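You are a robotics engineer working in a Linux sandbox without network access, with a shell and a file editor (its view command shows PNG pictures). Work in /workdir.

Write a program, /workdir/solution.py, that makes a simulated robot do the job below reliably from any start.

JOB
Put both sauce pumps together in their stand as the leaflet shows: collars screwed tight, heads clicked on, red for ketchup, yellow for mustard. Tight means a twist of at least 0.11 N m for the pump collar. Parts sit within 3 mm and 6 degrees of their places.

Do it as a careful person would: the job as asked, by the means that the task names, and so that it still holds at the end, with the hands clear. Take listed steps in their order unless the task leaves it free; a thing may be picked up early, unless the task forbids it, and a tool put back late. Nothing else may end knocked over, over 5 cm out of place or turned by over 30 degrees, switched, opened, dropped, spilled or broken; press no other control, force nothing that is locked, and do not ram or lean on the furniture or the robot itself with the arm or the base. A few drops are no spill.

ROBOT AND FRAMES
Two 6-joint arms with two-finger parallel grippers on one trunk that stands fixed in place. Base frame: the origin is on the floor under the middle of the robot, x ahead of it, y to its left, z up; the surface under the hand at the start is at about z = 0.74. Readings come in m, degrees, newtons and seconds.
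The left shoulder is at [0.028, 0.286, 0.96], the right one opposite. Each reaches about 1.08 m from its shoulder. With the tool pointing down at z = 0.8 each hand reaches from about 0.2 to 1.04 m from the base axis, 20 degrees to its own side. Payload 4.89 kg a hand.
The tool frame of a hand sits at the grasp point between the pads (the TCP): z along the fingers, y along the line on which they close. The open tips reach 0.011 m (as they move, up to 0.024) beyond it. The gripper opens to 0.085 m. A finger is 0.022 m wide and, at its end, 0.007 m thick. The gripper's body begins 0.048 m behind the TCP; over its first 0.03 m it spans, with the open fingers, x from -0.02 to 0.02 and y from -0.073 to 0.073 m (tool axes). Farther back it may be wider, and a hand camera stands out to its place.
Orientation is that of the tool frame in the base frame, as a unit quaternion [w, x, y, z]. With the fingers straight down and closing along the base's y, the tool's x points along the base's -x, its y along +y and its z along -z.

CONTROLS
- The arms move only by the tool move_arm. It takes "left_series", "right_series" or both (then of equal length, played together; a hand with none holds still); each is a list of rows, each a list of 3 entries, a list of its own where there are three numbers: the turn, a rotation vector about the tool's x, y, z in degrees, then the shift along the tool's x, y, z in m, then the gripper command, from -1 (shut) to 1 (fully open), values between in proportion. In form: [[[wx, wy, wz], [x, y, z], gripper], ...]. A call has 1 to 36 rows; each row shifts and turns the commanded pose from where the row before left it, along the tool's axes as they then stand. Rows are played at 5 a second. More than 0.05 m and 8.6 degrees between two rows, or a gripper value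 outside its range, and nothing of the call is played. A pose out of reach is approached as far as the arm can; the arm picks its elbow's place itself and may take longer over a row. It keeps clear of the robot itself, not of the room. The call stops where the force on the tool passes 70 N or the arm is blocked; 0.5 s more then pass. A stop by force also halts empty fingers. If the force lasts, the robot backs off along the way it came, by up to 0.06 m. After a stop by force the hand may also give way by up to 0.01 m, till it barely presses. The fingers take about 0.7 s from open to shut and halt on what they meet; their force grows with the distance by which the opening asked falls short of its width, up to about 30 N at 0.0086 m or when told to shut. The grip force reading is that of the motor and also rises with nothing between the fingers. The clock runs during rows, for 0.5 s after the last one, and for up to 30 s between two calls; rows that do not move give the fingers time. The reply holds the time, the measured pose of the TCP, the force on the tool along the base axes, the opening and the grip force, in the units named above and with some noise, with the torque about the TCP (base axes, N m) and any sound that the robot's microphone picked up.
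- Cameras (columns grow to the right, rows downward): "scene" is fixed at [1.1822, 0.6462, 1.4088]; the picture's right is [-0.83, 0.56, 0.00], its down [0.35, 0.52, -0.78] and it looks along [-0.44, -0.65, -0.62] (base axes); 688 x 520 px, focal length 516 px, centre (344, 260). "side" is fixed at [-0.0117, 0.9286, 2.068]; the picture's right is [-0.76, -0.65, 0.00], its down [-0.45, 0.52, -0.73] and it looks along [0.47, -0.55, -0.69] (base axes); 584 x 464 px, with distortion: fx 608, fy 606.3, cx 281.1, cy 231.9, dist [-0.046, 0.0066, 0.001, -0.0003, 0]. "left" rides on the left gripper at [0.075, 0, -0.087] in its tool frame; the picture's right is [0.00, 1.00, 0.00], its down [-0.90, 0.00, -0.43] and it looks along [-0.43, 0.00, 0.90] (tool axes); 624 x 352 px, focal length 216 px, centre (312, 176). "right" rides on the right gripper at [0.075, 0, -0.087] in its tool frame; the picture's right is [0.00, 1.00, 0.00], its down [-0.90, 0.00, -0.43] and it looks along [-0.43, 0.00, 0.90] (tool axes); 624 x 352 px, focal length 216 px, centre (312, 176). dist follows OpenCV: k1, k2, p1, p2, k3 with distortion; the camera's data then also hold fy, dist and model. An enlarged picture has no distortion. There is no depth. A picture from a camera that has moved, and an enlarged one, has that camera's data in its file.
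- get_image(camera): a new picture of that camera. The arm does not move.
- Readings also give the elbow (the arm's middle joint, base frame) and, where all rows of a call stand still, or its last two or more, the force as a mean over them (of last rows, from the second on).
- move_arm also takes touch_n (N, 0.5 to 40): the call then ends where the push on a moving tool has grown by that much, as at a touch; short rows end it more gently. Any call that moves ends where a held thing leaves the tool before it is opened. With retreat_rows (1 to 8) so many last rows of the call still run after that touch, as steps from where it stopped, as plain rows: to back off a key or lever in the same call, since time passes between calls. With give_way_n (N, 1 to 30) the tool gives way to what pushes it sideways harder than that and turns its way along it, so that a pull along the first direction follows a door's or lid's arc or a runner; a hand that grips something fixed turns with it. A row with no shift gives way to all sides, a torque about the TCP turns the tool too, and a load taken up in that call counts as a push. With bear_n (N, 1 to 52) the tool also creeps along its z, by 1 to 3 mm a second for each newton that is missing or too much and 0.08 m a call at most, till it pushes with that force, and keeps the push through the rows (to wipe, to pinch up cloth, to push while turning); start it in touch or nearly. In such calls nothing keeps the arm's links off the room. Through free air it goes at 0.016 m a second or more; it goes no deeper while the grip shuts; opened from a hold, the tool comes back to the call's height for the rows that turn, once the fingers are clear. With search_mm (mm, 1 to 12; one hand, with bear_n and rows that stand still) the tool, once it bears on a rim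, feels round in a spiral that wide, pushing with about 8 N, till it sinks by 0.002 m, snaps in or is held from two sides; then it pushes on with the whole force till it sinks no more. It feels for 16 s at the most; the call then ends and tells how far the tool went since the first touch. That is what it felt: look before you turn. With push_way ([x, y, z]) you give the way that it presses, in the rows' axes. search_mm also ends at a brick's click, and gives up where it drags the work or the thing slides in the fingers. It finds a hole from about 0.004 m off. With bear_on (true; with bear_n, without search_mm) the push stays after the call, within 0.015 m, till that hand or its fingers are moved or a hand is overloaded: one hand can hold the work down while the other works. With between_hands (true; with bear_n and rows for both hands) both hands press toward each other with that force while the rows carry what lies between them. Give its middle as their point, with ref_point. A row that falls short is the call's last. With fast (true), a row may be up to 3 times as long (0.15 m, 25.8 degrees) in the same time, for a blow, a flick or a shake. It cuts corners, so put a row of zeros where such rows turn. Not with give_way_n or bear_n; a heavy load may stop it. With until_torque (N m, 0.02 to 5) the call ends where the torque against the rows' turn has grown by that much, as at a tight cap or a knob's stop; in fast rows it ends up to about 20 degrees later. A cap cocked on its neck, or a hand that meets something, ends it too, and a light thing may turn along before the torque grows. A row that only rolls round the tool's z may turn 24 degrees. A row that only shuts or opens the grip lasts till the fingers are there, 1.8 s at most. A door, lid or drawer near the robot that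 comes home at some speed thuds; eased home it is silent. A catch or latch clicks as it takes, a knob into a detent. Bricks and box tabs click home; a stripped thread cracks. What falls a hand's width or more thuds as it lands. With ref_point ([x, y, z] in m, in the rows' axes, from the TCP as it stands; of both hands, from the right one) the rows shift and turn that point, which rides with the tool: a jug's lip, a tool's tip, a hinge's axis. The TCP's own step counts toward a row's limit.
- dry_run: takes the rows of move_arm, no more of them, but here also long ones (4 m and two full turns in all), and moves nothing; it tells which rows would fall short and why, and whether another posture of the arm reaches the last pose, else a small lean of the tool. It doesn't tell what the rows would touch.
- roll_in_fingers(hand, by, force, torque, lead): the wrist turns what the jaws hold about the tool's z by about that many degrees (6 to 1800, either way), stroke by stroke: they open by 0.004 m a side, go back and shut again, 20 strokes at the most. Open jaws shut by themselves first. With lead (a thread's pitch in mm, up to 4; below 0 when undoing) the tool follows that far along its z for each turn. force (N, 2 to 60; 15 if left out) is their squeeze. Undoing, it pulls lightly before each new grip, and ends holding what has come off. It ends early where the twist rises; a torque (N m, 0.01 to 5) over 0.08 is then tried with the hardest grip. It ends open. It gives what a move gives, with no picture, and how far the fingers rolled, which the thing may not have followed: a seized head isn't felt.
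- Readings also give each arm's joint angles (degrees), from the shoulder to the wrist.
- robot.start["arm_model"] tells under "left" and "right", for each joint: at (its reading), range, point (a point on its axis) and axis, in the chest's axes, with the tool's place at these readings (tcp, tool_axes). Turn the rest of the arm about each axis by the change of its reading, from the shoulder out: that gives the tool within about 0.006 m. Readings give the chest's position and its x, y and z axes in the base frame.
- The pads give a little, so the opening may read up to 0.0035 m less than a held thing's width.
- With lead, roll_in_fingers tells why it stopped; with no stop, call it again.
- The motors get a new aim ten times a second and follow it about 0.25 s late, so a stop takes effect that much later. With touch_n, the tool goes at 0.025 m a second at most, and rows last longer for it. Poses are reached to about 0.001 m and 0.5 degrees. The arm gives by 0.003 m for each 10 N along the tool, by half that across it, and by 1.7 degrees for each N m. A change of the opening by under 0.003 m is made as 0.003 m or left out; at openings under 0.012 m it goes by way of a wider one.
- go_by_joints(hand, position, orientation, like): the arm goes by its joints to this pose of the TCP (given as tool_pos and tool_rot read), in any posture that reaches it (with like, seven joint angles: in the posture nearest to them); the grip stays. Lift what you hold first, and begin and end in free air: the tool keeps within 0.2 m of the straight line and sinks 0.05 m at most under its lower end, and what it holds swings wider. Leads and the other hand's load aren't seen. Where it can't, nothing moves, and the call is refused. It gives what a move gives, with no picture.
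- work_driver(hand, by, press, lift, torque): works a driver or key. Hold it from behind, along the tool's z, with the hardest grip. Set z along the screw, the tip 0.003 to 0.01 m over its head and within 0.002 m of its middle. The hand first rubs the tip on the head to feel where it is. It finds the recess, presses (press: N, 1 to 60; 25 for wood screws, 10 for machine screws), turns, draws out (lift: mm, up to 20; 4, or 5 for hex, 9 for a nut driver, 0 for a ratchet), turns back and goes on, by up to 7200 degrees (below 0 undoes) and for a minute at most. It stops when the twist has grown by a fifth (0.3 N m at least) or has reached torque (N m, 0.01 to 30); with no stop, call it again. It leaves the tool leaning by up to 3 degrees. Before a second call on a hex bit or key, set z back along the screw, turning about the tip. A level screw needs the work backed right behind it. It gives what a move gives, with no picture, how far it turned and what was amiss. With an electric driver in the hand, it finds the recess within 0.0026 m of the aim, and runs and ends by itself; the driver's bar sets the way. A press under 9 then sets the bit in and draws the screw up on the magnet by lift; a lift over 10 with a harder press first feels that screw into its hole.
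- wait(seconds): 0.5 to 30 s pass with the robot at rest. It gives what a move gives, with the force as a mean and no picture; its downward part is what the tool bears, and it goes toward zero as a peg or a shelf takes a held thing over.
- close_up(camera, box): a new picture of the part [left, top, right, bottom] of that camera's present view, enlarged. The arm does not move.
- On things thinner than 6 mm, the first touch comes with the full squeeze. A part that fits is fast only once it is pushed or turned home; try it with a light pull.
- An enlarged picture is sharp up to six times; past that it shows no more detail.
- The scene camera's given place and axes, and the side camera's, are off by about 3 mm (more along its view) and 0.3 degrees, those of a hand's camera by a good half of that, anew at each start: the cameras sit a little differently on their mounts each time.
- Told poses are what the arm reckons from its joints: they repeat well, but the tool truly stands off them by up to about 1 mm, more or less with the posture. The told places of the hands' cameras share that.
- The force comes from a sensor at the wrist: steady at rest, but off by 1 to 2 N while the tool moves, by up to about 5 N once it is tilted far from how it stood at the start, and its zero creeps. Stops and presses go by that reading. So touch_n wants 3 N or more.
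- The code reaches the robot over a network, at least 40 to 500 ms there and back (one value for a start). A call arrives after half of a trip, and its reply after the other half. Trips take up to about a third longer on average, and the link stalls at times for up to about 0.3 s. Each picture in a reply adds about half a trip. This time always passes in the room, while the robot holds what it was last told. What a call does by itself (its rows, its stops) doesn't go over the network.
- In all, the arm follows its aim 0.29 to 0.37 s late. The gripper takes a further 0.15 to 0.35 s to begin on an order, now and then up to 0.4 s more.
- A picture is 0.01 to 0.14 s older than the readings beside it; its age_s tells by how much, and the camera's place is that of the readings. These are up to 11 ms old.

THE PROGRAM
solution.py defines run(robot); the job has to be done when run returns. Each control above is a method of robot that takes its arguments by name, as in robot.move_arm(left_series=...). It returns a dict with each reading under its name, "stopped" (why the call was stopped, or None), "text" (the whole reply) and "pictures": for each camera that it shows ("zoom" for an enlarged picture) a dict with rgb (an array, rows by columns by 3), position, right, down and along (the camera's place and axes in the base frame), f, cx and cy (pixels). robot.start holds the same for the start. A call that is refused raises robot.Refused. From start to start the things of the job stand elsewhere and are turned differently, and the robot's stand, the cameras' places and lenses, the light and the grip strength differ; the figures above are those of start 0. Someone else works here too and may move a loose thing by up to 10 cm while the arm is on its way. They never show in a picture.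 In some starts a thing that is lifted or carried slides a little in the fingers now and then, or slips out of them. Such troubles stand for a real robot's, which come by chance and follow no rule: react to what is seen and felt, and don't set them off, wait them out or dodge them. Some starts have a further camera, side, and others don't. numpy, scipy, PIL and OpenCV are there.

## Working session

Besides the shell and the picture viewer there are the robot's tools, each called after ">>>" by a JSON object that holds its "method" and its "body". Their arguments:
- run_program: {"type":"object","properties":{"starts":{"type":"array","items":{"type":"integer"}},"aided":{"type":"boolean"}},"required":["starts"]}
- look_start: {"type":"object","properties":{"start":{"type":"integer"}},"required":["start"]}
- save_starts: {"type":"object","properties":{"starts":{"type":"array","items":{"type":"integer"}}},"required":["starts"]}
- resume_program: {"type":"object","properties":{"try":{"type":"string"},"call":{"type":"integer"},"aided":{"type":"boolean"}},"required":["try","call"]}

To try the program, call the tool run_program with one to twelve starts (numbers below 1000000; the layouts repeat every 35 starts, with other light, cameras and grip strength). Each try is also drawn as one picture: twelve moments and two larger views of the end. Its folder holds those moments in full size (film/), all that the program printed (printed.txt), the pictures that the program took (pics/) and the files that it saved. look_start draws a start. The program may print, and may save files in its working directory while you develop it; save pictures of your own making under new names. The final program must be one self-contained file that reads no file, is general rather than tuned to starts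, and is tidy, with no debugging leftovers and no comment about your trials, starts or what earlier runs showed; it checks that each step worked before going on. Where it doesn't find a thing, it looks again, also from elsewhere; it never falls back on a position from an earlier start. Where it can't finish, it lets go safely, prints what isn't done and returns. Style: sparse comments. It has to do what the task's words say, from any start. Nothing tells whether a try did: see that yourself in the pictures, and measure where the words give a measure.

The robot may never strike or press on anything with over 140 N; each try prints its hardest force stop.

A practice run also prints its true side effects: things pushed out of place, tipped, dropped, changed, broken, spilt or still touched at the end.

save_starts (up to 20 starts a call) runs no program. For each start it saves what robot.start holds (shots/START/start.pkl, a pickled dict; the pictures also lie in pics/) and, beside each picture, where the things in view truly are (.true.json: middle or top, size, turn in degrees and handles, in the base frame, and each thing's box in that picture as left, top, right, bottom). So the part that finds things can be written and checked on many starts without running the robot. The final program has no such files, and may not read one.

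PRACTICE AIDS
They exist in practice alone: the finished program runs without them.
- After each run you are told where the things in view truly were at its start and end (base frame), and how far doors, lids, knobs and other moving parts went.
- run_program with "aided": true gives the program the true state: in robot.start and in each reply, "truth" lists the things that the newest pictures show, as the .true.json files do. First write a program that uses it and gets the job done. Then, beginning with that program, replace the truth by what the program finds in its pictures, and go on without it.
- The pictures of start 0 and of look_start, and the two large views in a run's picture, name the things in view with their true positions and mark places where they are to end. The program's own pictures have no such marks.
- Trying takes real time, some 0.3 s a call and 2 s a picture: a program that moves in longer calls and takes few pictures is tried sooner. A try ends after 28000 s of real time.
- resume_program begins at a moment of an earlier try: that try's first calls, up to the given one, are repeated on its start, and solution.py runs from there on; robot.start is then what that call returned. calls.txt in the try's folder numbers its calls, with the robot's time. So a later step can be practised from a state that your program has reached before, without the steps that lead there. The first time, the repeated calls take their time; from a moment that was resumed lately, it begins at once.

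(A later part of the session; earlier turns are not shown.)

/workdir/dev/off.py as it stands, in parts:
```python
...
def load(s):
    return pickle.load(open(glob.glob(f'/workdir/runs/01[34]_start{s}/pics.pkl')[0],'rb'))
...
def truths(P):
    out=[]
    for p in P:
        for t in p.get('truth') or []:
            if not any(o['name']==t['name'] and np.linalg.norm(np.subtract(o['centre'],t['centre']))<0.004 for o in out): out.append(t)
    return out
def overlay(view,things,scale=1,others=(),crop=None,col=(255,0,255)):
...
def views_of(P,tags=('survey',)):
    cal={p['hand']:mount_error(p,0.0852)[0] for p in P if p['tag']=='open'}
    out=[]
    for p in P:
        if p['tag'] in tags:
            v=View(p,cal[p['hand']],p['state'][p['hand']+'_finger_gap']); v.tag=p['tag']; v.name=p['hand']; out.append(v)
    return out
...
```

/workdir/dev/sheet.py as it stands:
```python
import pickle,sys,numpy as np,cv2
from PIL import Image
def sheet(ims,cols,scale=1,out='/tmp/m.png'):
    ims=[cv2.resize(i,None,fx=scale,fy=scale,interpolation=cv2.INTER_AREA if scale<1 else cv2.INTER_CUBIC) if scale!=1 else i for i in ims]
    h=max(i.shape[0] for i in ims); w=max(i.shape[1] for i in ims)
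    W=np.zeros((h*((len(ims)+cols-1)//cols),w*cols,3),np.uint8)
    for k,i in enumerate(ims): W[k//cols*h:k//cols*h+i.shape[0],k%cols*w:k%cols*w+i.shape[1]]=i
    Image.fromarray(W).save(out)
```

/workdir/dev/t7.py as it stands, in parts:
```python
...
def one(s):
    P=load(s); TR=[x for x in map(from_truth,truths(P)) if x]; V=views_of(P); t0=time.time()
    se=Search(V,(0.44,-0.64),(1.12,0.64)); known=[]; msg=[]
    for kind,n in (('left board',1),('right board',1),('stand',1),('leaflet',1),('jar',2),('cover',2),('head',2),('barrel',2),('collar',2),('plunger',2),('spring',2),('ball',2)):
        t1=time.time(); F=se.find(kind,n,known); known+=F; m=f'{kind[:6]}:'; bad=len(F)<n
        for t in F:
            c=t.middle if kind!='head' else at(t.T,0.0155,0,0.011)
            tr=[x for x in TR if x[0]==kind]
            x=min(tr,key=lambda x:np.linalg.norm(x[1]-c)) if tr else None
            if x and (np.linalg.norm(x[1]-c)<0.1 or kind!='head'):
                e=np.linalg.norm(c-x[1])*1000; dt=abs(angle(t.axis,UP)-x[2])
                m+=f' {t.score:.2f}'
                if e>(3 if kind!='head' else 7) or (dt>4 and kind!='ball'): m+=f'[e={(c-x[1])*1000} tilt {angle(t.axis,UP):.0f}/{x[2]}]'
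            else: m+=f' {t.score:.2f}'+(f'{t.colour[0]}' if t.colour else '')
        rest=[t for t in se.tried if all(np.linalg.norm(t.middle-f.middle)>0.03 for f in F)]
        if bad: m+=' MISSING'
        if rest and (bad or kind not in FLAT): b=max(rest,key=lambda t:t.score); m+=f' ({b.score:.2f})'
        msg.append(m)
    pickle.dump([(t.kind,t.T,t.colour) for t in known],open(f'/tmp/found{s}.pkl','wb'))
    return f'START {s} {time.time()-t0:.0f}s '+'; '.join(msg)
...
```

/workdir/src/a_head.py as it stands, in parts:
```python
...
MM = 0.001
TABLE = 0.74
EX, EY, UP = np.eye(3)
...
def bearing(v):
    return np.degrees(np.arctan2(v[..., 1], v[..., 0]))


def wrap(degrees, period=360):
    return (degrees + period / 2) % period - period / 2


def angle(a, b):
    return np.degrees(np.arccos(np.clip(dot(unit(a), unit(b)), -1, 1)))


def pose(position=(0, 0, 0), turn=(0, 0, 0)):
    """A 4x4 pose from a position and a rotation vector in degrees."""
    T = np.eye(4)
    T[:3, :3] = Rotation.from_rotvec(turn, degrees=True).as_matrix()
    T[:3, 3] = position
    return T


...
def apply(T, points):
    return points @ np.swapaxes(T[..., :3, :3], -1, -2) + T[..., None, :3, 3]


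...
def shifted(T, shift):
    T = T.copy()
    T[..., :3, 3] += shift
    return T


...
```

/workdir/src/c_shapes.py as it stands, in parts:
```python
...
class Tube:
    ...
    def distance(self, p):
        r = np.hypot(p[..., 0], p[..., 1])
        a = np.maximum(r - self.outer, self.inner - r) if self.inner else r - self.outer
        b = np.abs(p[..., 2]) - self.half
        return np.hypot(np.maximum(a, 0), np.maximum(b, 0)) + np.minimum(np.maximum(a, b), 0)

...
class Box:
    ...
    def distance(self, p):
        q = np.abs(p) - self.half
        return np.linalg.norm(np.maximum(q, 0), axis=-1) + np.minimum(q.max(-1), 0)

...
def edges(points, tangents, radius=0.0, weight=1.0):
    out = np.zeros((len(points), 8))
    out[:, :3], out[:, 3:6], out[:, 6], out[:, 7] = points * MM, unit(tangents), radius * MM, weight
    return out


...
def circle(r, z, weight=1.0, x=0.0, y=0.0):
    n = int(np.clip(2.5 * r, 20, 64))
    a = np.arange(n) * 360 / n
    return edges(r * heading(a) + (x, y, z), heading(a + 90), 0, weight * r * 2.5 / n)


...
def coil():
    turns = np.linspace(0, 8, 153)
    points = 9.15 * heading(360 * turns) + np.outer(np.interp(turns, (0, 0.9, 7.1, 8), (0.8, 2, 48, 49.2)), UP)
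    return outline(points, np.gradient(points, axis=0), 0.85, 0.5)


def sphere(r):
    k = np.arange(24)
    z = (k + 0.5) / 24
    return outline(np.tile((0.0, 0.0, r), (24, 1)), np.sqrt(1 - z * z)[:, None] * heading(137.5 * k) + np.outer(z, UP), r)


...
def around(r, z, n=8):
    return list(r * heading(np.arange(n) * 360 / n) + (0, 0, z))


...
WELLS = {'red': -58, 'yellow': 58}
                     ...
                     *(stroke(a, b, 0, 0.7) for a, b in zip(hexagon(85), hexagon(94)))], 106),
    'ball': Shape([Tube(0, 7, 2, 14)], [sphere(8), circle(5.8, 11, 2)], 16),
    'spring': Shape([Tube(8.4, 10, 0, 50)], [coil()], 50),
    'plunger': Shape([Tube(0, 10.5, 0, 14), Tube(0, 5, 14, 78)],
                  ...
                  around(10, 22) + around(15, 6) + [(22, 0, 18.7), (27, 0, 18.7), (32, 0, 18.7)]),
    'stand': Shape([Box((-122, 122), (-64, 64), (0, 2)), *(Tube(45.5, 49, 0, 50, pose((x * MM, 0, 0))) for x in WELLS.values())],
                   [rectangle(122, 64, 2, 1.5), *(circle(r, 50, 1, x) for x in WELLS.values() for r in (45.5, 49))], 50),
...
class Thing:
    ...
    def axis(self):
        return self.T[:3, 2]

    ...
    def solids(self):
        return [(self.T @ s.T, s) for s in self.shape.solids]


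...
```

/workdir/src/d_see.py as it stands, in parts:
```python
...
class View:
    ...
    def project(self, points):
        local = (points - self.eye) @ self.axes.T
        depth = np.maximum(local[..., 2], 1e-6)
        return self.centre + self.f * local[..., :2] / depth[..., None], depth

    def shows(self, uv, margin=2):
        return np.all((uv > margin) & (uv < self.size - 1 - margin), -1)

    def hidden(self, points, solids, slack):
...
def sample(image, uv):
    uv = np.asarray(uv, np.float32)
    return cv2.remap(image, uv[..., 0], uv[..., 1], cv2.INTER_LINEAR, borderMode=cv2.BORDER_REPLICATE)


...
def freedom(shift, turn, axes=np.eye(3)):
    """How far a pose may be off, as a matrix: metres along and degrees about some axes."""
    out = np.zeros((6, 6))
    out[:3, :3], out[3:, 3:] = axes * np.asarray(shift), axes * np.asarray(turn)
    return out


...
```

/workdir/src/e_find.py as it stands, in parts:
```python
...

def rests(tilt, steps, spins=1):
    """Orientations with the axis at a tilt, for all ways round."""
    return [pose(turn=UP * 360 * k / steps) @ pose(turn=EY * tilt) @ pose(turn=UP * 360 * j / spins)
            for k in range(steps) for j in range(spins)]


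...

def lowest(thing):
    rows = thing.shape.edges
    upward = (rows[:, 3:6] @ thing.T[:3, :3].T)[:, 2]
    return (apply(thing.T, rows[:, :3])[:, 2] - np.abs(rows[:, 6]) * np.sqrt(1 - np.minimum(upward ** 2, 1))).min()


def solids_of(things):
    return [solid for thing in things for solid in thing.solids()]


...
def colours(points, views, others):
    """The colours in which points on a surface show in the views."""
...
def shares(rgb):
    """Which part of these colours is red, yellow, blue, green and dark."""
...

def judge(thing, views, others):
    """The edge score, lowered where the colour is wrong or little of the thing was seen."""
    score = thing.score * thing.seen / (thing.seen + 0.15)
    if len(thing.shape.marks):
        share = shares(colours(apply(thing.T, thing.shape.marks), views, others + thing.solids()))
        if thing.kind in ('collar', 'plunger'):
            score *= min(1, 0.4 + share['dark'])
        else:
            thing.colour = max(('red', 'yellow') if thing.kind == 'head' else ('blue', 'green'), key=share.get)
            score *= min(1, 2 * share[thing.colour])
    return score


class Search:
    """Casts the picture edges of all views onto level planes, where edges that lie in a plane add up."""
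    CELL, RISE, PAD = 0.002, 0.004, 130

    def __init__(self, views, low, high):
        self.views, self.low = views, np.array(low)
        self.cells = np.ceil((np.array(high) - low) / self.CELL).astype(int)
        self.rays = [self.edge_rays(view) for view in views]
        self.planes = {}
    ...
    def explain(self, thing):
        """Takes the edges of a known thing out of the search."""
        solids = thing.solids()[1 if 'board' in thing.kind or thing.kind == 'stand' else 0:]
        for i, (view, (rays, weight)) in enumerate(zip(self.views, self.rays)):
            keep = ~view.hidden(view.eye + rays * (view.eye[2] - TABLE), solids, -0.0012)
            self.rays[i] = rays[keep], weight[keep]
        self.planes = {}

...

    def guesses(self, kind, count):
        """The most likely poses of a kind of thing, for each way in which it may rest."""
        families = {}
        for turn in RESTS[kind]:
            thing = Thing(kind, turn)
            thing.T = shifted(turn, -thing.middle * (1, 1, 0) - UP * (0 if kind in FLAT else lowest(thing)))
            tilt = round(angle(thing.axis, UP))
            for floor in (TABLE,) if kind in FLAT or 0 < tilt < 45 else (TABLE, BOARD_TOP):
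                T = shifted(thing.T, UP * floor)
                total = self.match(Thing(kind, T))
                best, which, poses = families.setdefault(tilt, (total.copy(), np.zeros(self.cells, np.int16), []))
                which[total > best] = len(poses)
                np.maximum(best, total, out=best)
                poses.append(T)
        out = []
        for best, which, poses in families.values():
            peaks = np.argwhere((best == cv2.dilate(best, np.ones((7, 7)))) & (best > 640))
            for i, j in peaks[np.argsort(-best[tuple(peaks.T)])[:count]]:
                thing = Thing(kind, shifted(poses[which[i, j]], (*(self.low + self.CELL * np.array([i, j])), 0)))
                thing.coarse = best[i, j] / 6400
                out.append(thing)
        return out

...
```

View /tmp/m.png

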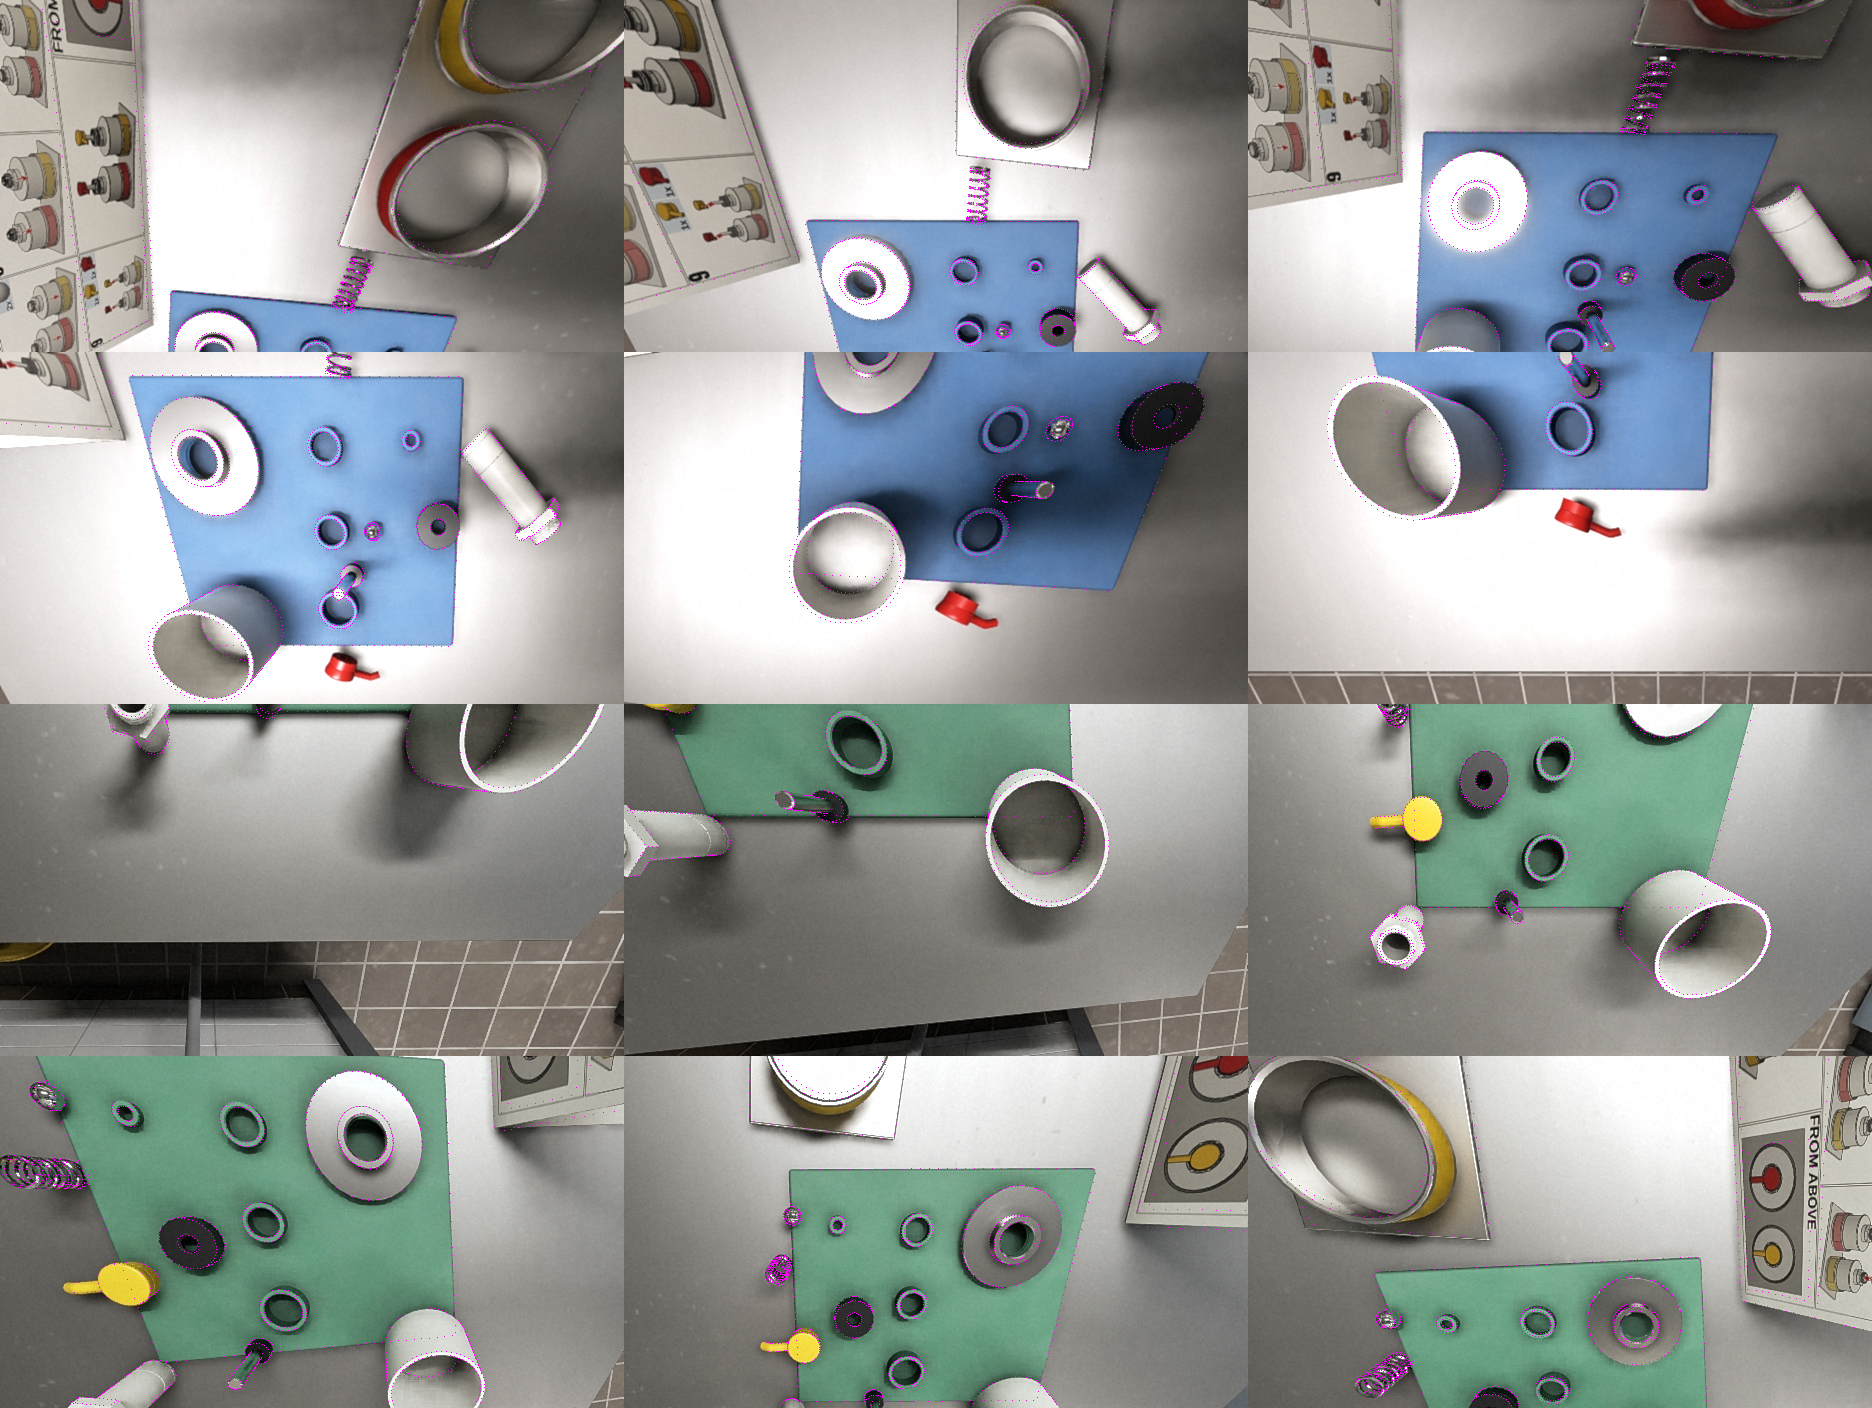

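```bash
cd /workdir && python3 - <<'E'
p='src/e_find.py'; s=open(p).read()
a=s.index('def rests('); b=s.index('def lowest(')
s=s[:a]+'''def rests(tilt, step=360, spins=(0,), first=0, last=360):
    """Orientations with the axis at a tilt, for all ways round."""
    return [pose(turn=UP * way) @ pose(turn=EY * tilt) @ pose(turn=UP * spin)
            for way in range(first, last, step) for spin in spins]


BOARD_TOP = TABLE + 0.008
RESTS = {
    'left board': [rests(0, 3)], 'right board': [rests(0, 3)], 'stand': [rests(0, 3, last=180)],
    'leaflet': [rests(0, 1, first=way, last=way + 90) for way in range(-45, 315, 90)],
    'jar': [rests(0), rests(9, 36)],
    'cover': [rests(0), rests(6, 45)],
    'barrel': [rests(0, 15, last=60), rests(86, 8, (0, 30))],
    'ball': [rests(0)],
    'spring': [rests(0, 90), rests(90, 10, (0, 90, 180, 270), last=180)],
    'plunger': [rests(0), rests(95, 6), rests(86, 6)],
    'collar': [rests(0), rests(18, 45)],
    'head': [rests(0, 15), rests(22, 60, range(0, 360, 24)), rests(82, 12, (-74, 74))],
}
FLAT = ('left board', 'right board', 'stand', 'leaflet')


'''+s[b:]
a=s.index('def judge('); b=s.index('class Search')
s=s[:a]+'''def glitter(thing, views, others):
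    """How much the pictures are full of edges all over a thing, as they are on small bright steel."""
    points, found = apply(thing.T, thing.shape.marks), [np.zeros(1)]
    for view in views:
        uv = view.project(points)[0]
        keep = view.shows(uv) & ~view.hidden(points, others + view.hand, -0.001)
        if keep.any():
            energy = sample(view.tensor, uv[None, keep])[0] @ (1, 0, 1)
            found.append(energy / (energy + view.noise ** 2))
    return np.concatenate(found).mean()


def judge(thing, views, others):
    """The edge score, lowered where the surface looks wrong or little of the thing was seen."""
    score = thing.score * thing.seen / (thing.seen + 0.15)
    if thing.kind in ('ball', 'spring'):
        return score * (glitter(thing, views, others) / 0.7) ** 2
    if len(thing.shape.marks):
        share = shares(colours(apply(thing.T, thing.shape.marks), views, others + thing.solids()))
        if thing.kind in ('collar', 'plunger'):
            return score * min(1, 0.4 + share['dark'])
        thing.colour = max(('red', 'yellow') if thing.kind == 'head' else ('blue', 'green'), key=share.get)
        return score * min(1, 2 * share[thing.colour])
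    return score


def refit(thing, views, spread, others, **options):
    """As fit; a spring's coils also match when screwed along themselves, so it is tried from several places."""
    if thing.kind != 'spring':
        return fit(thing, views, spread, others, **options)
    first = fit(thing, views, spread, others, **options).T
    lying = angle(thing.axis, UP) > 45
    moves = [pose((0, 0, k * 0.0016), UP * 90 * k) for k in range(-6, 7)] if lying else [pose(turn=UP * 45 * k) for k in range(8)]
    tries = [fit(Thing('spring', first @ move), views, spread * 0.4, others, 0, options.get('stride', 1), 1) for move in moves]
    thing.T = max(tries, key=lambda t: t.score).T
    return fit(thing, views, spread * 0.4, others, 0, 1, 2)


def face_stand(stand, views):
    """Turns the stand's model so that its red well lies where the red band is."""
    match = 0
    for colour, x in WELLS.items():
        band = apply(stand.T, (np.array(around(49.5, 25, 24) + around(49.5, 35, 24)) + (x, 0, 0)) * MM)
        share = shares(colours(band, views, stand.solids()))
        match += 2 * share[colour] - share['red'] - share['yellow']
    if match < 0:
        stand.T = stand.T @ pose(turn=UP * 180)
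    return abs(match)


'''+s[b:]
a=s.index('    def guesses(')
s=s[:a]+'''    def guesses(self, kind, count, boards):
        """The most likely poses of a kind of thing, for each way in which it may rest."""
        grid = self.low + self.CELL * np.moveaxis(np.indices(self.cells), 0, -1)
        off_board = np.full(self.cells, 1.0)
        for board in boards:
            local = (grid - board.T[:2, 3]) @ board.T[:2, :2]
            off_board = np.minimum(off_board, (np.abs(local) - board.shape.solids[0].half[:2]).max(-1))
        out = []
        for family in RESTS[kind]:
            best, which, poses = np.zeros(self.cells, np.int16), np.zeros(self.cells, np.int16), []
            slack = 0.004 if family[0][2, 2] > 0.999 else 0.03
            floors = [(TABLE, True)] if kind in FLAT else [(TABLE, off_board > -slack), (BOARD_TOP, off_board < slack)]
            for turn in family:
                thing = Thing(kind, turn)
                resting = shifted(turn, -thing.middle * (1, 1, 0) - UP * (0 if kind in FLAT else lowest(thing)))
                for floor, allowed in floors:
                    poses.append(shifted(resting, UP * floor))
                    total = self.match(Thing(kind, poses[-1])) * allowed
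                    which[total > best] = len(poses) - 1
                    np.maximum(best, total, out=best)
            peaks = np.argwhere((best == cv2.dilate(best, np.ones((7, 7)))) & (best > 500))
            for i, j in peaks[np.argsort(-best[tuple(peaks.T)])[:count]]:
                out.append(Thing(kind, shifted(poses[which[i, j]], (*grid[i, j], 0))))
        return out

    def find(self, kind, count, known, least=0.2):
        """Up to so many things of a kind that keep out of the known ones and of each other."""
        others, found = solids_of(known), []
        guesses = self.guesses(kind, count + (1 if kind in FLAT else 3), [t for t in known if 'board' in t.kind])
        for thing in guesses:
            if kind in FLAT:
                spread = freedom((0.003, 0.003, 0.0005), (0, 0, 2))
            else:
                spread = freedom((0.002, 0.002, 0.0007), (1, 1, 5)) if thing.axis[2] > 0.999 else freedom(0.002, 5)
            fit(thing, self.views, spread, others, tries=100, stride=2, rounds=2)
            if kind == 'spring' and judge(thing, self.views, others) > 0.1:
                refit(thing, self.views, spread, others, tries=0, stride=2, rounds=1)
            thing.score = judge(thing, self.views, others)
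        self.tried = guesses
        for thing in sorted(guesses, key=lambda t: -t.score):
            body = apply(thing.T, thing.shape.edges[:, :3])
            apart = all(np.linalg.norm(thing.middle - t.middle) > 0.016 for t in found)
            inside = np.mean(distance(body, others + solids_of(found)) < -0.002)
            if len(found) < count and thing.score > least and apart and inside < 0.1:
                found.append(thing)
        for thing in found:
            self.explain(thing)
        return found
'''
open(p,'w').write(s)
p='src/c_shapes.py'; s=open(p).read()
s=s.replace("""[sphere(8), circle(5.8, 11, 2)], 16),""","""[sphere(8), circle(5.8, 11, 2)], 16, around(5, 8) + around(2, 8, 3)),""")
s=s.replace("""[coil()], 50),""","""[coil()], 50, [p for z in range(4, 50, 7) for p in around(7, z, 4)]),""")
s=s.replace("""*(Tube(45.5, 49, 0, 50, pose((x * MM, 0, 0))) for x in WELLS.values())],""","""*(Tube(inner, 49, 0, top, pose((x * MM, 0, 0)))
                                                          for x in WELLS.values() for inner, top in ((45.5, 50), (0, 8)))],""")
open(p,'w').write(s)
p='dev/t7.py'; s=open(p).read()
s=s.replace("m+=f' {t.score:.2f}'\n","m+=f' {t.score:.2f}'+(f' m{face_stand(t,V):.1f} y{wrap(bearing(t.T[:3,0])-x[3]):.0f}' if kind=='stand' else '')\n")
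open(p,'w').write(s)
E
export OMP_NUM_THREADS=1 OPENBLAS_NUM_THREADS=1; python3 dev/t7.py
```

```text
START 0 11s left b: 0.45b; right : 0.53g; stand: 0.37 m0.8 y-1; leafle: 0.35; jar: 0.62 0.48 (0.11); cover: 0.58 0.58 (0.16); head: 0.66y 0.49 (0.14); barrel: 0.39 0.39 (0.21); collar: 0.51 0.41 (0.26); plunge: 0.53 0.35 (0.19); spring: 0.32 MISSING (0.17); ball: 0.69 0.55 (0.13)
START 2 11s left b: 0.38b; right : 0.49g; stand: 0.34 m0.5 y-1; leafle: 0.36; jar: 0.63 0.48 (0.13); cover: 0.52 0.48 (0.12); head: 0.64y 0.43 (0.07); barrel: 0.44 0.38 (0.23); collar: 0.46 0.43 (0.13); plunge: 0.41 0.33 (0.22); spring: 0.35 0.30 (0.10); ball: 0.52 0.44 (0.04)
START 3 11s left b: 0.44b; right : 0.54g; stand: 0.39 m0.8 y-1; leafle: 0.46; jar: 0.67 0.60 (0.11); cover: 0.62 0.56 (0.11); head: 0.62y 0.48 (0.00); barrel: 0.50 0.41 (0.22); collar: 0.56 0.50 (0.15); plunge: 0.48 0.44 (0.29); spring: 0.55 0.36 (0.12); ball: 0.81 0.64 (0.03)
START 4 11s left b: 0.48b; right : 0.52g; stand: 0.38 m0.7 y0; leafle: 0.40; jar: 0.65 0.61 (0.13); cover: 0.58 0.57 (0.15); head: 0.71y 0.53 (0.01); barrel: 0.39 0.32 (0.27); collar: 0.48 0.44 (0.18); plunge: 0.45 0.43 (0.22); spring: 0.40 0.39 (0.05); ball: 0.61 0.54 (0.02)
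START 5 12s left b: 0.46b; right : 0.48g; stand: 0.35 m0.6 y0; leafle: 0.38; jar: 0.57 0.54 (0.12); cover: 0.59 0.53 (0.18); head: 0.39y MISSING (0.10); barrel: 0.41 0.33 (0.28); collar: 0.52 0.46 (0.20); plunge: 0.43 0.39 (0.21); spring: 0.36 0.32 (0.16); ball: 0.84 0.45 (0.27)
START 7 11s left b: 0.46b; right : 0.53g; stand: 0.38 m0.6 y-0; leafle: 0.39; jar: 0.69 0.62 (0.13); cover: 0.62 0.56 (0.15); head: 0.66y 0.46[e=[ 1.61  0.79 -0.99] tilt 22/29] (0.03); barrel: 0.52 0.43 (0.23); collar: 0.48 0.45 (0.09); plunge: 0.47 0.37 (0.25); spring: 0.40 0.37 (0.12); ball: 0.74 0.61 (0.01)
START 8 12s left b: 0.51b; right : 0.51g; stand: 0.32 m0.7 y-1; leafle: 0.42; jar: 0.56 0.52 (0.14); cover: 0.57 0.55 (0.12); head: 0.60y 0.54 (0.00); barrel: 0.47 0.39[e=[-1.41 -2.61 -0.6 ] tilt 0/0] (0.17); collar: 0.45 0.43 (0.10); plunge: 0.42 0.39 (0.22); spring: 0.49 0.36 (0.09); ball: 0.59 0.53 (0.03)
START 9 11s left b: 0.48b; right : 0.53g; stand: 0.34 m0.9 y0; leafle: 0.35; jar: 0.66 0.57 (0.13); cover: 0.62 0.52 (0.12); head: 0.58y 0.50 (0.02); barrel: 0.45 0.40 (0.18); collar: 0.54 0.46 (0.14); plunge: 0.52 0.40 (0.25); spring: 0.40 0.37 (0.11); ball: 0.61 0.55 (0.03)
START 12 12s left b: 0.48b; right : 0.46g; stand: 0.33 m0.4 y-0; leafle: 0.40; jar: 0.64 0.57 (0.12); cover: 0.60 0.44 (0.14); head: 0.52y 0.48 (0.06); barrel: 0.43 0.40 (0.17); collar: 0.50 0.47 (0.12); plunge: 0.42 0.41 (0.21); spring: 0.45[e=[ 1.05 -7.76 -0.27] tilt 89/90] 0.30 (0.15); ball: 0.79 0.55 (0.02)
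START 15 11s left b: 0.45b; right : 0.47g; stand: 0.33 m0.6 y-0; leafle: 0.37; jar: 0.62 0.54 (0.12); cover: 0.58 0.52 (0.13); head: 0.62y 0.53 (0.03); barrel: 0.47 0.37 (0.22); collar: 0.47 0.40 (0.12); plunge: 0.48 0.48 (0.19); spring: 0.44[e=[ 4.64 -2.34 -0.67] tilt 89/90] 0.34 (0.12); ball: 0.60 0.55 (0.04)
START 19 12s left b: 0.52b; right : 0.52g; stand: 0.36 m0.6 y-0; leafle: 0.34; jar: 0.64 0.62[e=[3.   0.19 0.07] tilt 10/10] (0.12); cover: 0.61 0.56 (0.15); head: 0.61y 0.54 (0.10); barrel: 0.49 0.23[e=[ 240.03 -368.06    2.64] tilt 88/87] (0.23); collar: 0.53[e=[ 3.03 -0.55  0.24] tilt 0/0] 0.50 (0.24); plunge: 0.44 0.44 (0.21); spring: 0.43 0.35 (0.11); ball: 0.60 0.49 (0.11)
START 25 13s left b: 0.43b; right : 0.53g; stand: 0.38 m0.8 y-0; leafle: 0.37; jar: 0.67 0.55 (0.12); cover: 0.54 0.51 (0.14); head: 0.63y 0.42[e=[-0.38 -0.06 -0.77] tilt 18/13] (0.01); barrel: 0.40 0.38 (0.26); collar: 0.50 0.48 (0.15); plunge: 0.45 0.41 (0.11); spring: 0.57 0.31 (0.09); ball: 0.54 0.45 (0.02)
START 28 12s left b: 0.42b; right : 0.51g; stand: 0.35 m0.7 y0; leafle: 0.37; jar: 0.68 0.51 (0.12); cover: 0.51 0.47 (0.12); head: 0.68y 0.50 (0.02); barrel: 0.45 0.37 (0.16); collar: 0.50 0.43 (0.15); plunge: 0.50 0.41 (0.20); spring: 0.41 0.40 (0.12); ball: 0.82 0.46 (0.01)
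START 30 12s left b: 0.45b; right : 0.45g; stand: 0.32 m0.9 y-1; leafle: 0.35; jar: 0.64 0.57 (0.12); cover: 0.59 0.46 (0.14); head: 0.56y 0.46 (0.08); barrel: 0.46 0.39 (0.21); collar: 0.51 0.49 (0.25); plunge: 0.56 0.32 (0.18); spring: 0.42 0.26 (0.15); ball: 0.61 0.35 (0.13)
START 34 12s left b: 0.46b; right : 0.51g; stand: 0.35 m0.8 y-0; leafle: 0.36; jar: 0.62 0.51 (0.12); cover: 0.53 0.42 (0.14); head: 0.68y 0.43 (0.05); barrel: 0.41 0.27[e=[-144.07 -366.71    1.48] tilt 87/87] (0.27); collar: 0.47 0.47 (0.07); plunge: 0.39 0.38 (0.19); spring: 0.41 0.28 (0.15); ball: 0.59 0.57 (0.05)
```

```bash
cd /workdir && cat > dev/t10.py <<'E'
exec(open('/workdir/dev/off.py').read())
ims=[]
for arg in sys.argv[1:]:
    s,kind,side=arg.split(','); s=int(s); P=load(s); V=views_of(P)
    F=[Thing(k,T,c) for k,T,c in pickle.load(open(f'/tmp/found{s}.pkl','rb'))]
    for x in [x for x in map(from_truth,truths(P)) if x and x[0]==kind and (x[1][1]>0)==(side=='l')]:
        print(s,x)
        vs=[v for v in V if v.shows(v.project(x[1])[0],5)]
        vs=sorted(vs,key=lambda v:np.linalg.norm(v.project(x[1])[0]-v.size/2))[:5]
        ims+=[overlay(v,F,crop=(x[1],0.07,360)) for v in vs]+[np.zeros((360,360,3),np.uint8)]*(5-len(vs))
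sheet(ims,5)
E
python3 dev/t10.py 19,barrel,l 34,barrel,l 34,barrel,r 5,head,l 0,spring,r
```

```text
19 ('barrel', array([0.75, 0.46, 0.76]), 87, -118.0)
34 ('barrel', array([0.87, 0.35, 0.76]), 87, 50.0)
34 ('barrel', array([ 0.66, -0.51,  0.8 ]), 0, -23.0)
5 ('head', array([0.67, 0.41, 0.75]), 4, 8.0)
0 ('spring', array([ 0.67, -0.46,  0.75]), 90, 79.0)
```

View /tmp/m.png

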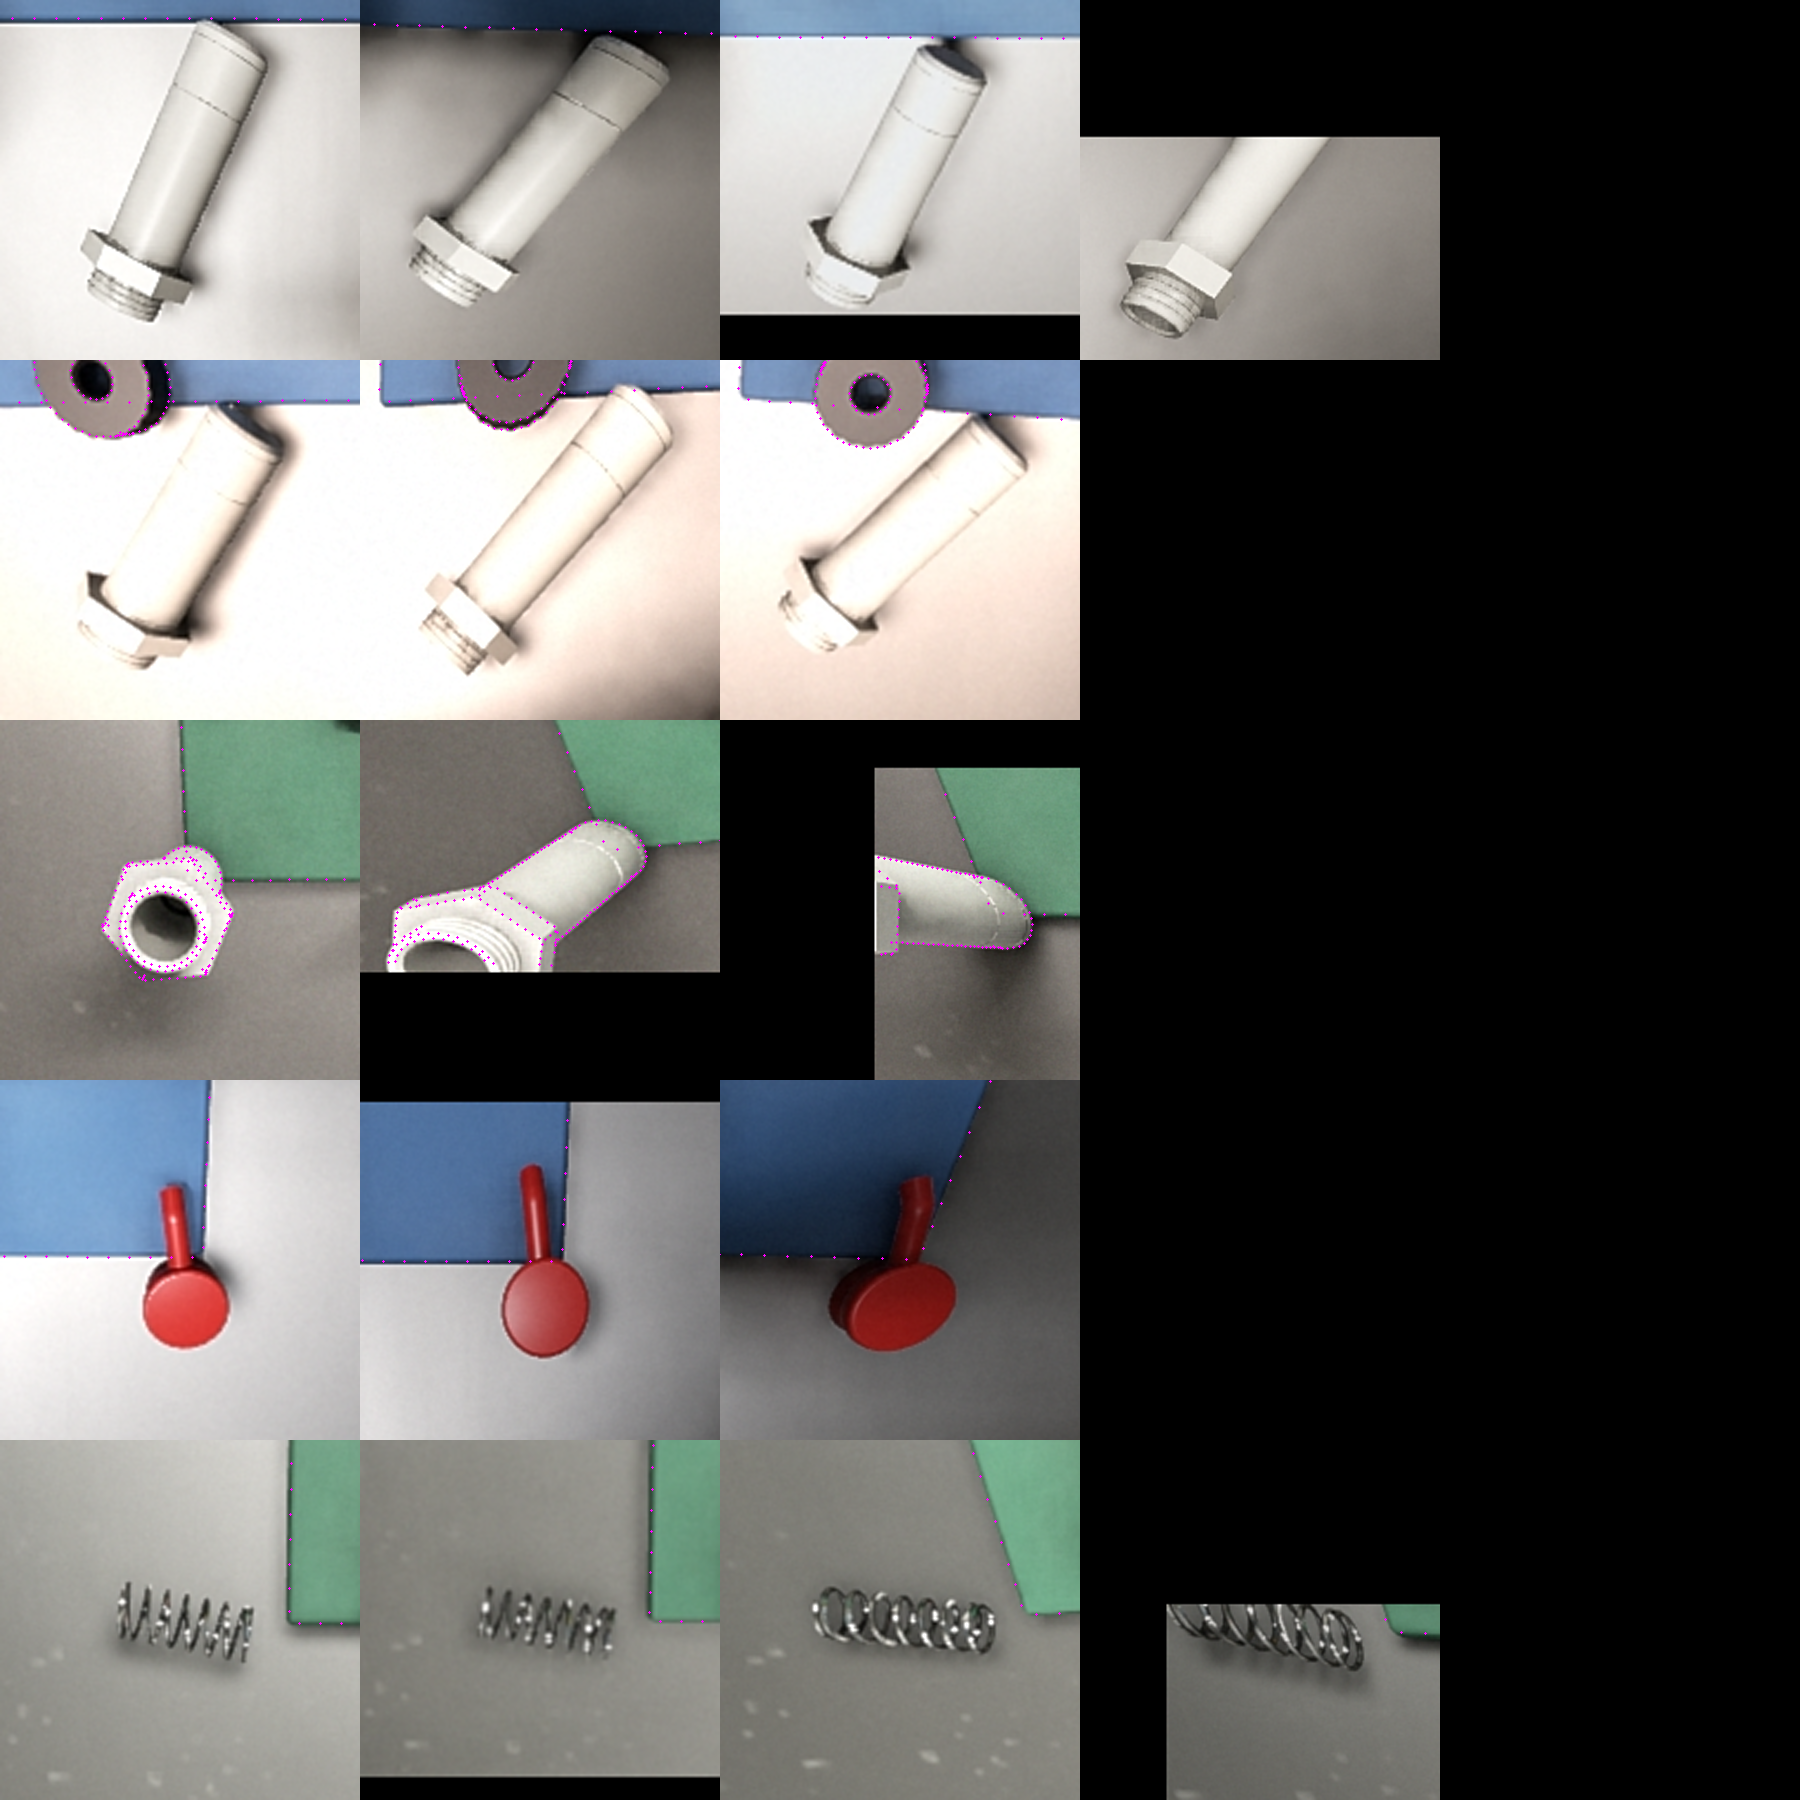

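```bash
cd /workdir && cat > dev/t11.py <<'E'
exec(open('/workdir/dev/off.py').read())
for arg in sys.argv[1:]:
    s,kind,side=arg.split(','); s=int(s); P=load(s); V=views_of(P)
    F=[Thing(k,T,c) for k,T,c in pickle.load(open(f'/tmp/found{s}.pkl','rb'))]
    order=['left board','right board','stand','leaflet','jar','cover','head','barrel','collar','plunger','spring','ball']
    known=[t for t in F if order.index(t.kind)<order.index(kind)]
    se=Search(V,(0.44,-0.64),(1.12,0.64))
    for t in known: se.explain(t)
    x=[x for x in map(from_truth,truths(P)) if x and x[0]==kind and (x[1][1]>0)==(side=='l')][0]
    print(arg,x[1]*1000,x[2:])
    G=se.guesses(kind,8,known[:2]); G0=[g.T.copy() for g in G]
    se.find(kind,5,known)
    for k,(T,t) in enumerate(zip(G0,se.tried)):
        if np.linalg.norm(t.middle-x[1])<0.04: print('   ',k,(Thing(kind,T).middle-x[1])*1000,round(angle(T[:3,2],UP)),round(bearing(T[:3,2])),'->',(t.middle-x[1])*1000,round(angle(t.axis,UP)),round(bearing(t.axis)),round(t.score,2),round(t.seen,2))
E
python3 dev/t11.py 19,barrel,l 34,barrel,l 5,head,l 0,spring,r 12,spring,l 12,spring,r 15,spring,r 15,spring,l 30,spring,l 30,spring,r
```

```text
19,barrel,l [750. 460. 758.] (87, -118.0)
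34,barrel,l [869. 354. 758.] (87, 50.0)
    8 [-5.   -8.   -0.11] 86 48 -> [-4.72 -7.48 -1.04] 88 50 0.27 2.11
    10 [-11.   -16.     2.11] 86 48 -> [-12.07 -17.38   1.83] 87 50 0.21 2.06
5,head,l [665. 406. 753.] (4, 8.0)
0,spring,r [ 666. -456.  750.] (90, 79.0)
    14 [ 4.    0.   -0.03] 90 170 -> [ 2.47 -0.67 -0.81] 90 169 0.41 2.62
12,spring,l [725. 538. 750.] (90, -175.0)
    8 [ 1.   -8.   -0.03] 90 90 -> [ 1.05 -7.76 -0.27] 89 94 0.45 2.13
12,spring,r [714. -79. 773.] (0, 176.0)
    0 [0.   1.   0.05] 0 0 -> [ 0.83 -0.1  -0.06] 0 24 0.3 3.9
    4 [ -8.   -17.    -7.95] 0 0 -> [ -6.68 -16.95  -7.98] 0 -92 0.07 3.45
15,spring,r [901. -86. 773.] (0, -70.0)
    0 [1.   2.   0.05] 0 0 -> [0.28 0.04 0.13] 0 10 0.34 3.76
    5 [ -9.   -14.     0.05] 0 0 -> [ -8.49 -15.09   0.06] 0 40 0.04 3.76
15,spring,l [626. 354. 750.] (90, -101.0)
    8 [ 6.   -2.   -0.03] 90 170 -> [ 4.64 -2.34 -0.67] 89 169 0.44 2.83
30,spring,l [862. 409. 773.] (0, -105.0)
    1 [2.   1.   0.05] 0 0 -> [ 0.97  0.34 -0.03] 0 82 0.26 3.67
30,spring,r [ 837. -224.  773.] (0, 19.0)
    0 [-1.    2.    0.05] 0 0 -> [-1.29  0.76 -0.14] 0 -48 0.42 3.83
```

```bash
cd /workdir && cat > /tmp/d1.py <<'E'
exec(open('/workdir/dev/off.py').read())
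s=5; P=load(s); V=views_of(P)
F=[Thing(k,T,c) for k,T,c in pickle.load(open(f'/tmp/found{s}.pkl','rb'))]
for t in F: print(t.kind,t.middle*1000,round(angle(t.axis,UP)),round(bearing(t.T[:3,0])))
se=Search(V,(0.44,-0.64),(1.12,0.64))
for t in F[:8]: se.explain(t)
for g in se.guesses('head',4,F[:2]): print(g.middle*1000,round(angle(g.axis,UP)))
for z in (0.74,0.742,0.744,0.748):
  for yaw in (0,8,15):
    m=se.match(Thing('head',pose((0,0,z),UP*yaw))); i,j=np.unravel_index(np.argmax(m[:,400:]),m[:,400:].shape); print(z,yaw,m[i,j+400],se.low+0.002*np.array([i,j+400]))
E
python3 /tmp/d1.py
```

```text
left board [795.32 283.87 743.34] 0 0
right board [ 794.96 -284.19  743.5 ] 0 0
stand [704.4   10.36 765.25] 0 -93
leaflet [760.01 632.86 739.94] 0 -90
jar [913.29 398.5  790.01] 0 0
jar [ 879.72 -339.48  790.58] 0 0
cover [880.08 224.33 758.18] 0 180
cover [ 856.56 -219.69  758.09] 1 90
head [ 675.25 -399.57  759.3 ] 0 -29
barrel [776.12 315.35 800.16] 0 44
barrel [ 714.3  -334.16  800.47] 0 16
collar [ 712.65 -157.69  754.74] 21 90
collar [786.17 397.26 756.29] 0 0
plunger [644.13 180.85 778.5 ] 0 0
plunger [ 585.79 -194.47  748.93] 96 -6
spring [695.49 277.9  772.91] 0 -180
spring [ 715.92 -281.55  773.08] 0 90
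ball [ 757.4  -152.73  747.97] 0 0
ball [698.99 185.25 755.93] 0 0
[ 676. -400.  759.] 0
[980.  80. 751.] 0
[994.  30. 751.] 0
[992.  60. 751.] 0
[ 674.   -398.    763.82] 22
[986.    30.   755.82] 22
[ 994.   -104.    758.24] 22
[988.    60.   755.81] 22
[984.    34.   756.35] 82
[970.   -60.   756.35] 82
[970.   -50.   756.35] 82
[986.   -64.   756.35] 82
0.74 0 1301 [0.75 0.3 ]
0.74 8 1296 [0.75 0.3 ]
0.74 15 1100 [0.71 0.31]
0.742 0 1281 [0.65 0.16]
0.742 8 1227 [0.72 0.32]
0.742 15 1160 [0.71 0.31]
0.744 0 1404 [0.65 0.16]
0.744 8 1291 [0.72 0.32]
0.744 15 1216 [0.71 0.31]
0.748 0 1345 [0.65 0.16]
0.748 8 1209 [0.72 0.32]
0.748 15 1236 [0.71 0.31]
```

```bash
cd /workdir && cat > /tmp/d2.py <<'E'
exec(open('/workdir/dev/off.py').read())
ims=[]
for s in (3,8,30,12):
    P=load(s); V=views_of(P)
    F=[Thing(k,T,c) for k,T,c in pickle.load(open(f'/tmp/found{s}.pkl','rb'))]
    L=[t for t in F if t.kind=='leaflet'][0]
    page=L.T@pose(turn=(0,30,0))
    yy,hh=np.meshgrid(np.arange(220,-220,-0.5),np.arange(220,-10,-0.5))
    X=apply(page,np.stack([0*yy,yy,hh],-1).reshape(-1,3)*MM)
    acc=np.zeros(yy.shape+(3,)); w=np.zeros(yy.shape)
    for v in V:
        uv=v.project(X)[0].reshape(yy.shape+(2,)); m=v.shows(uv)
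        acc+=sample(v.rgb,uv)*m[...,None]; w+=m
    im=(acc/np.maximum(w,1)[...,None]).astype(np.uint8)
    for y in range(-200,201,50): cv2.putText(im,str(y),(int((220-y)*2),458),0,0.4,(255,0,255)); im[440:,int((220-y)*2)]=255
    for h in range(0,201,50): cv2.putText(im,str(h),(0,int((220-h)*2)),0,0.4,(255,0,255)); im[int((220-h)*2),:20]=255
    ims.append(im)
sheet(ims,2)
E
python3 /tmp/d2.py
```

```text
(no output)
```

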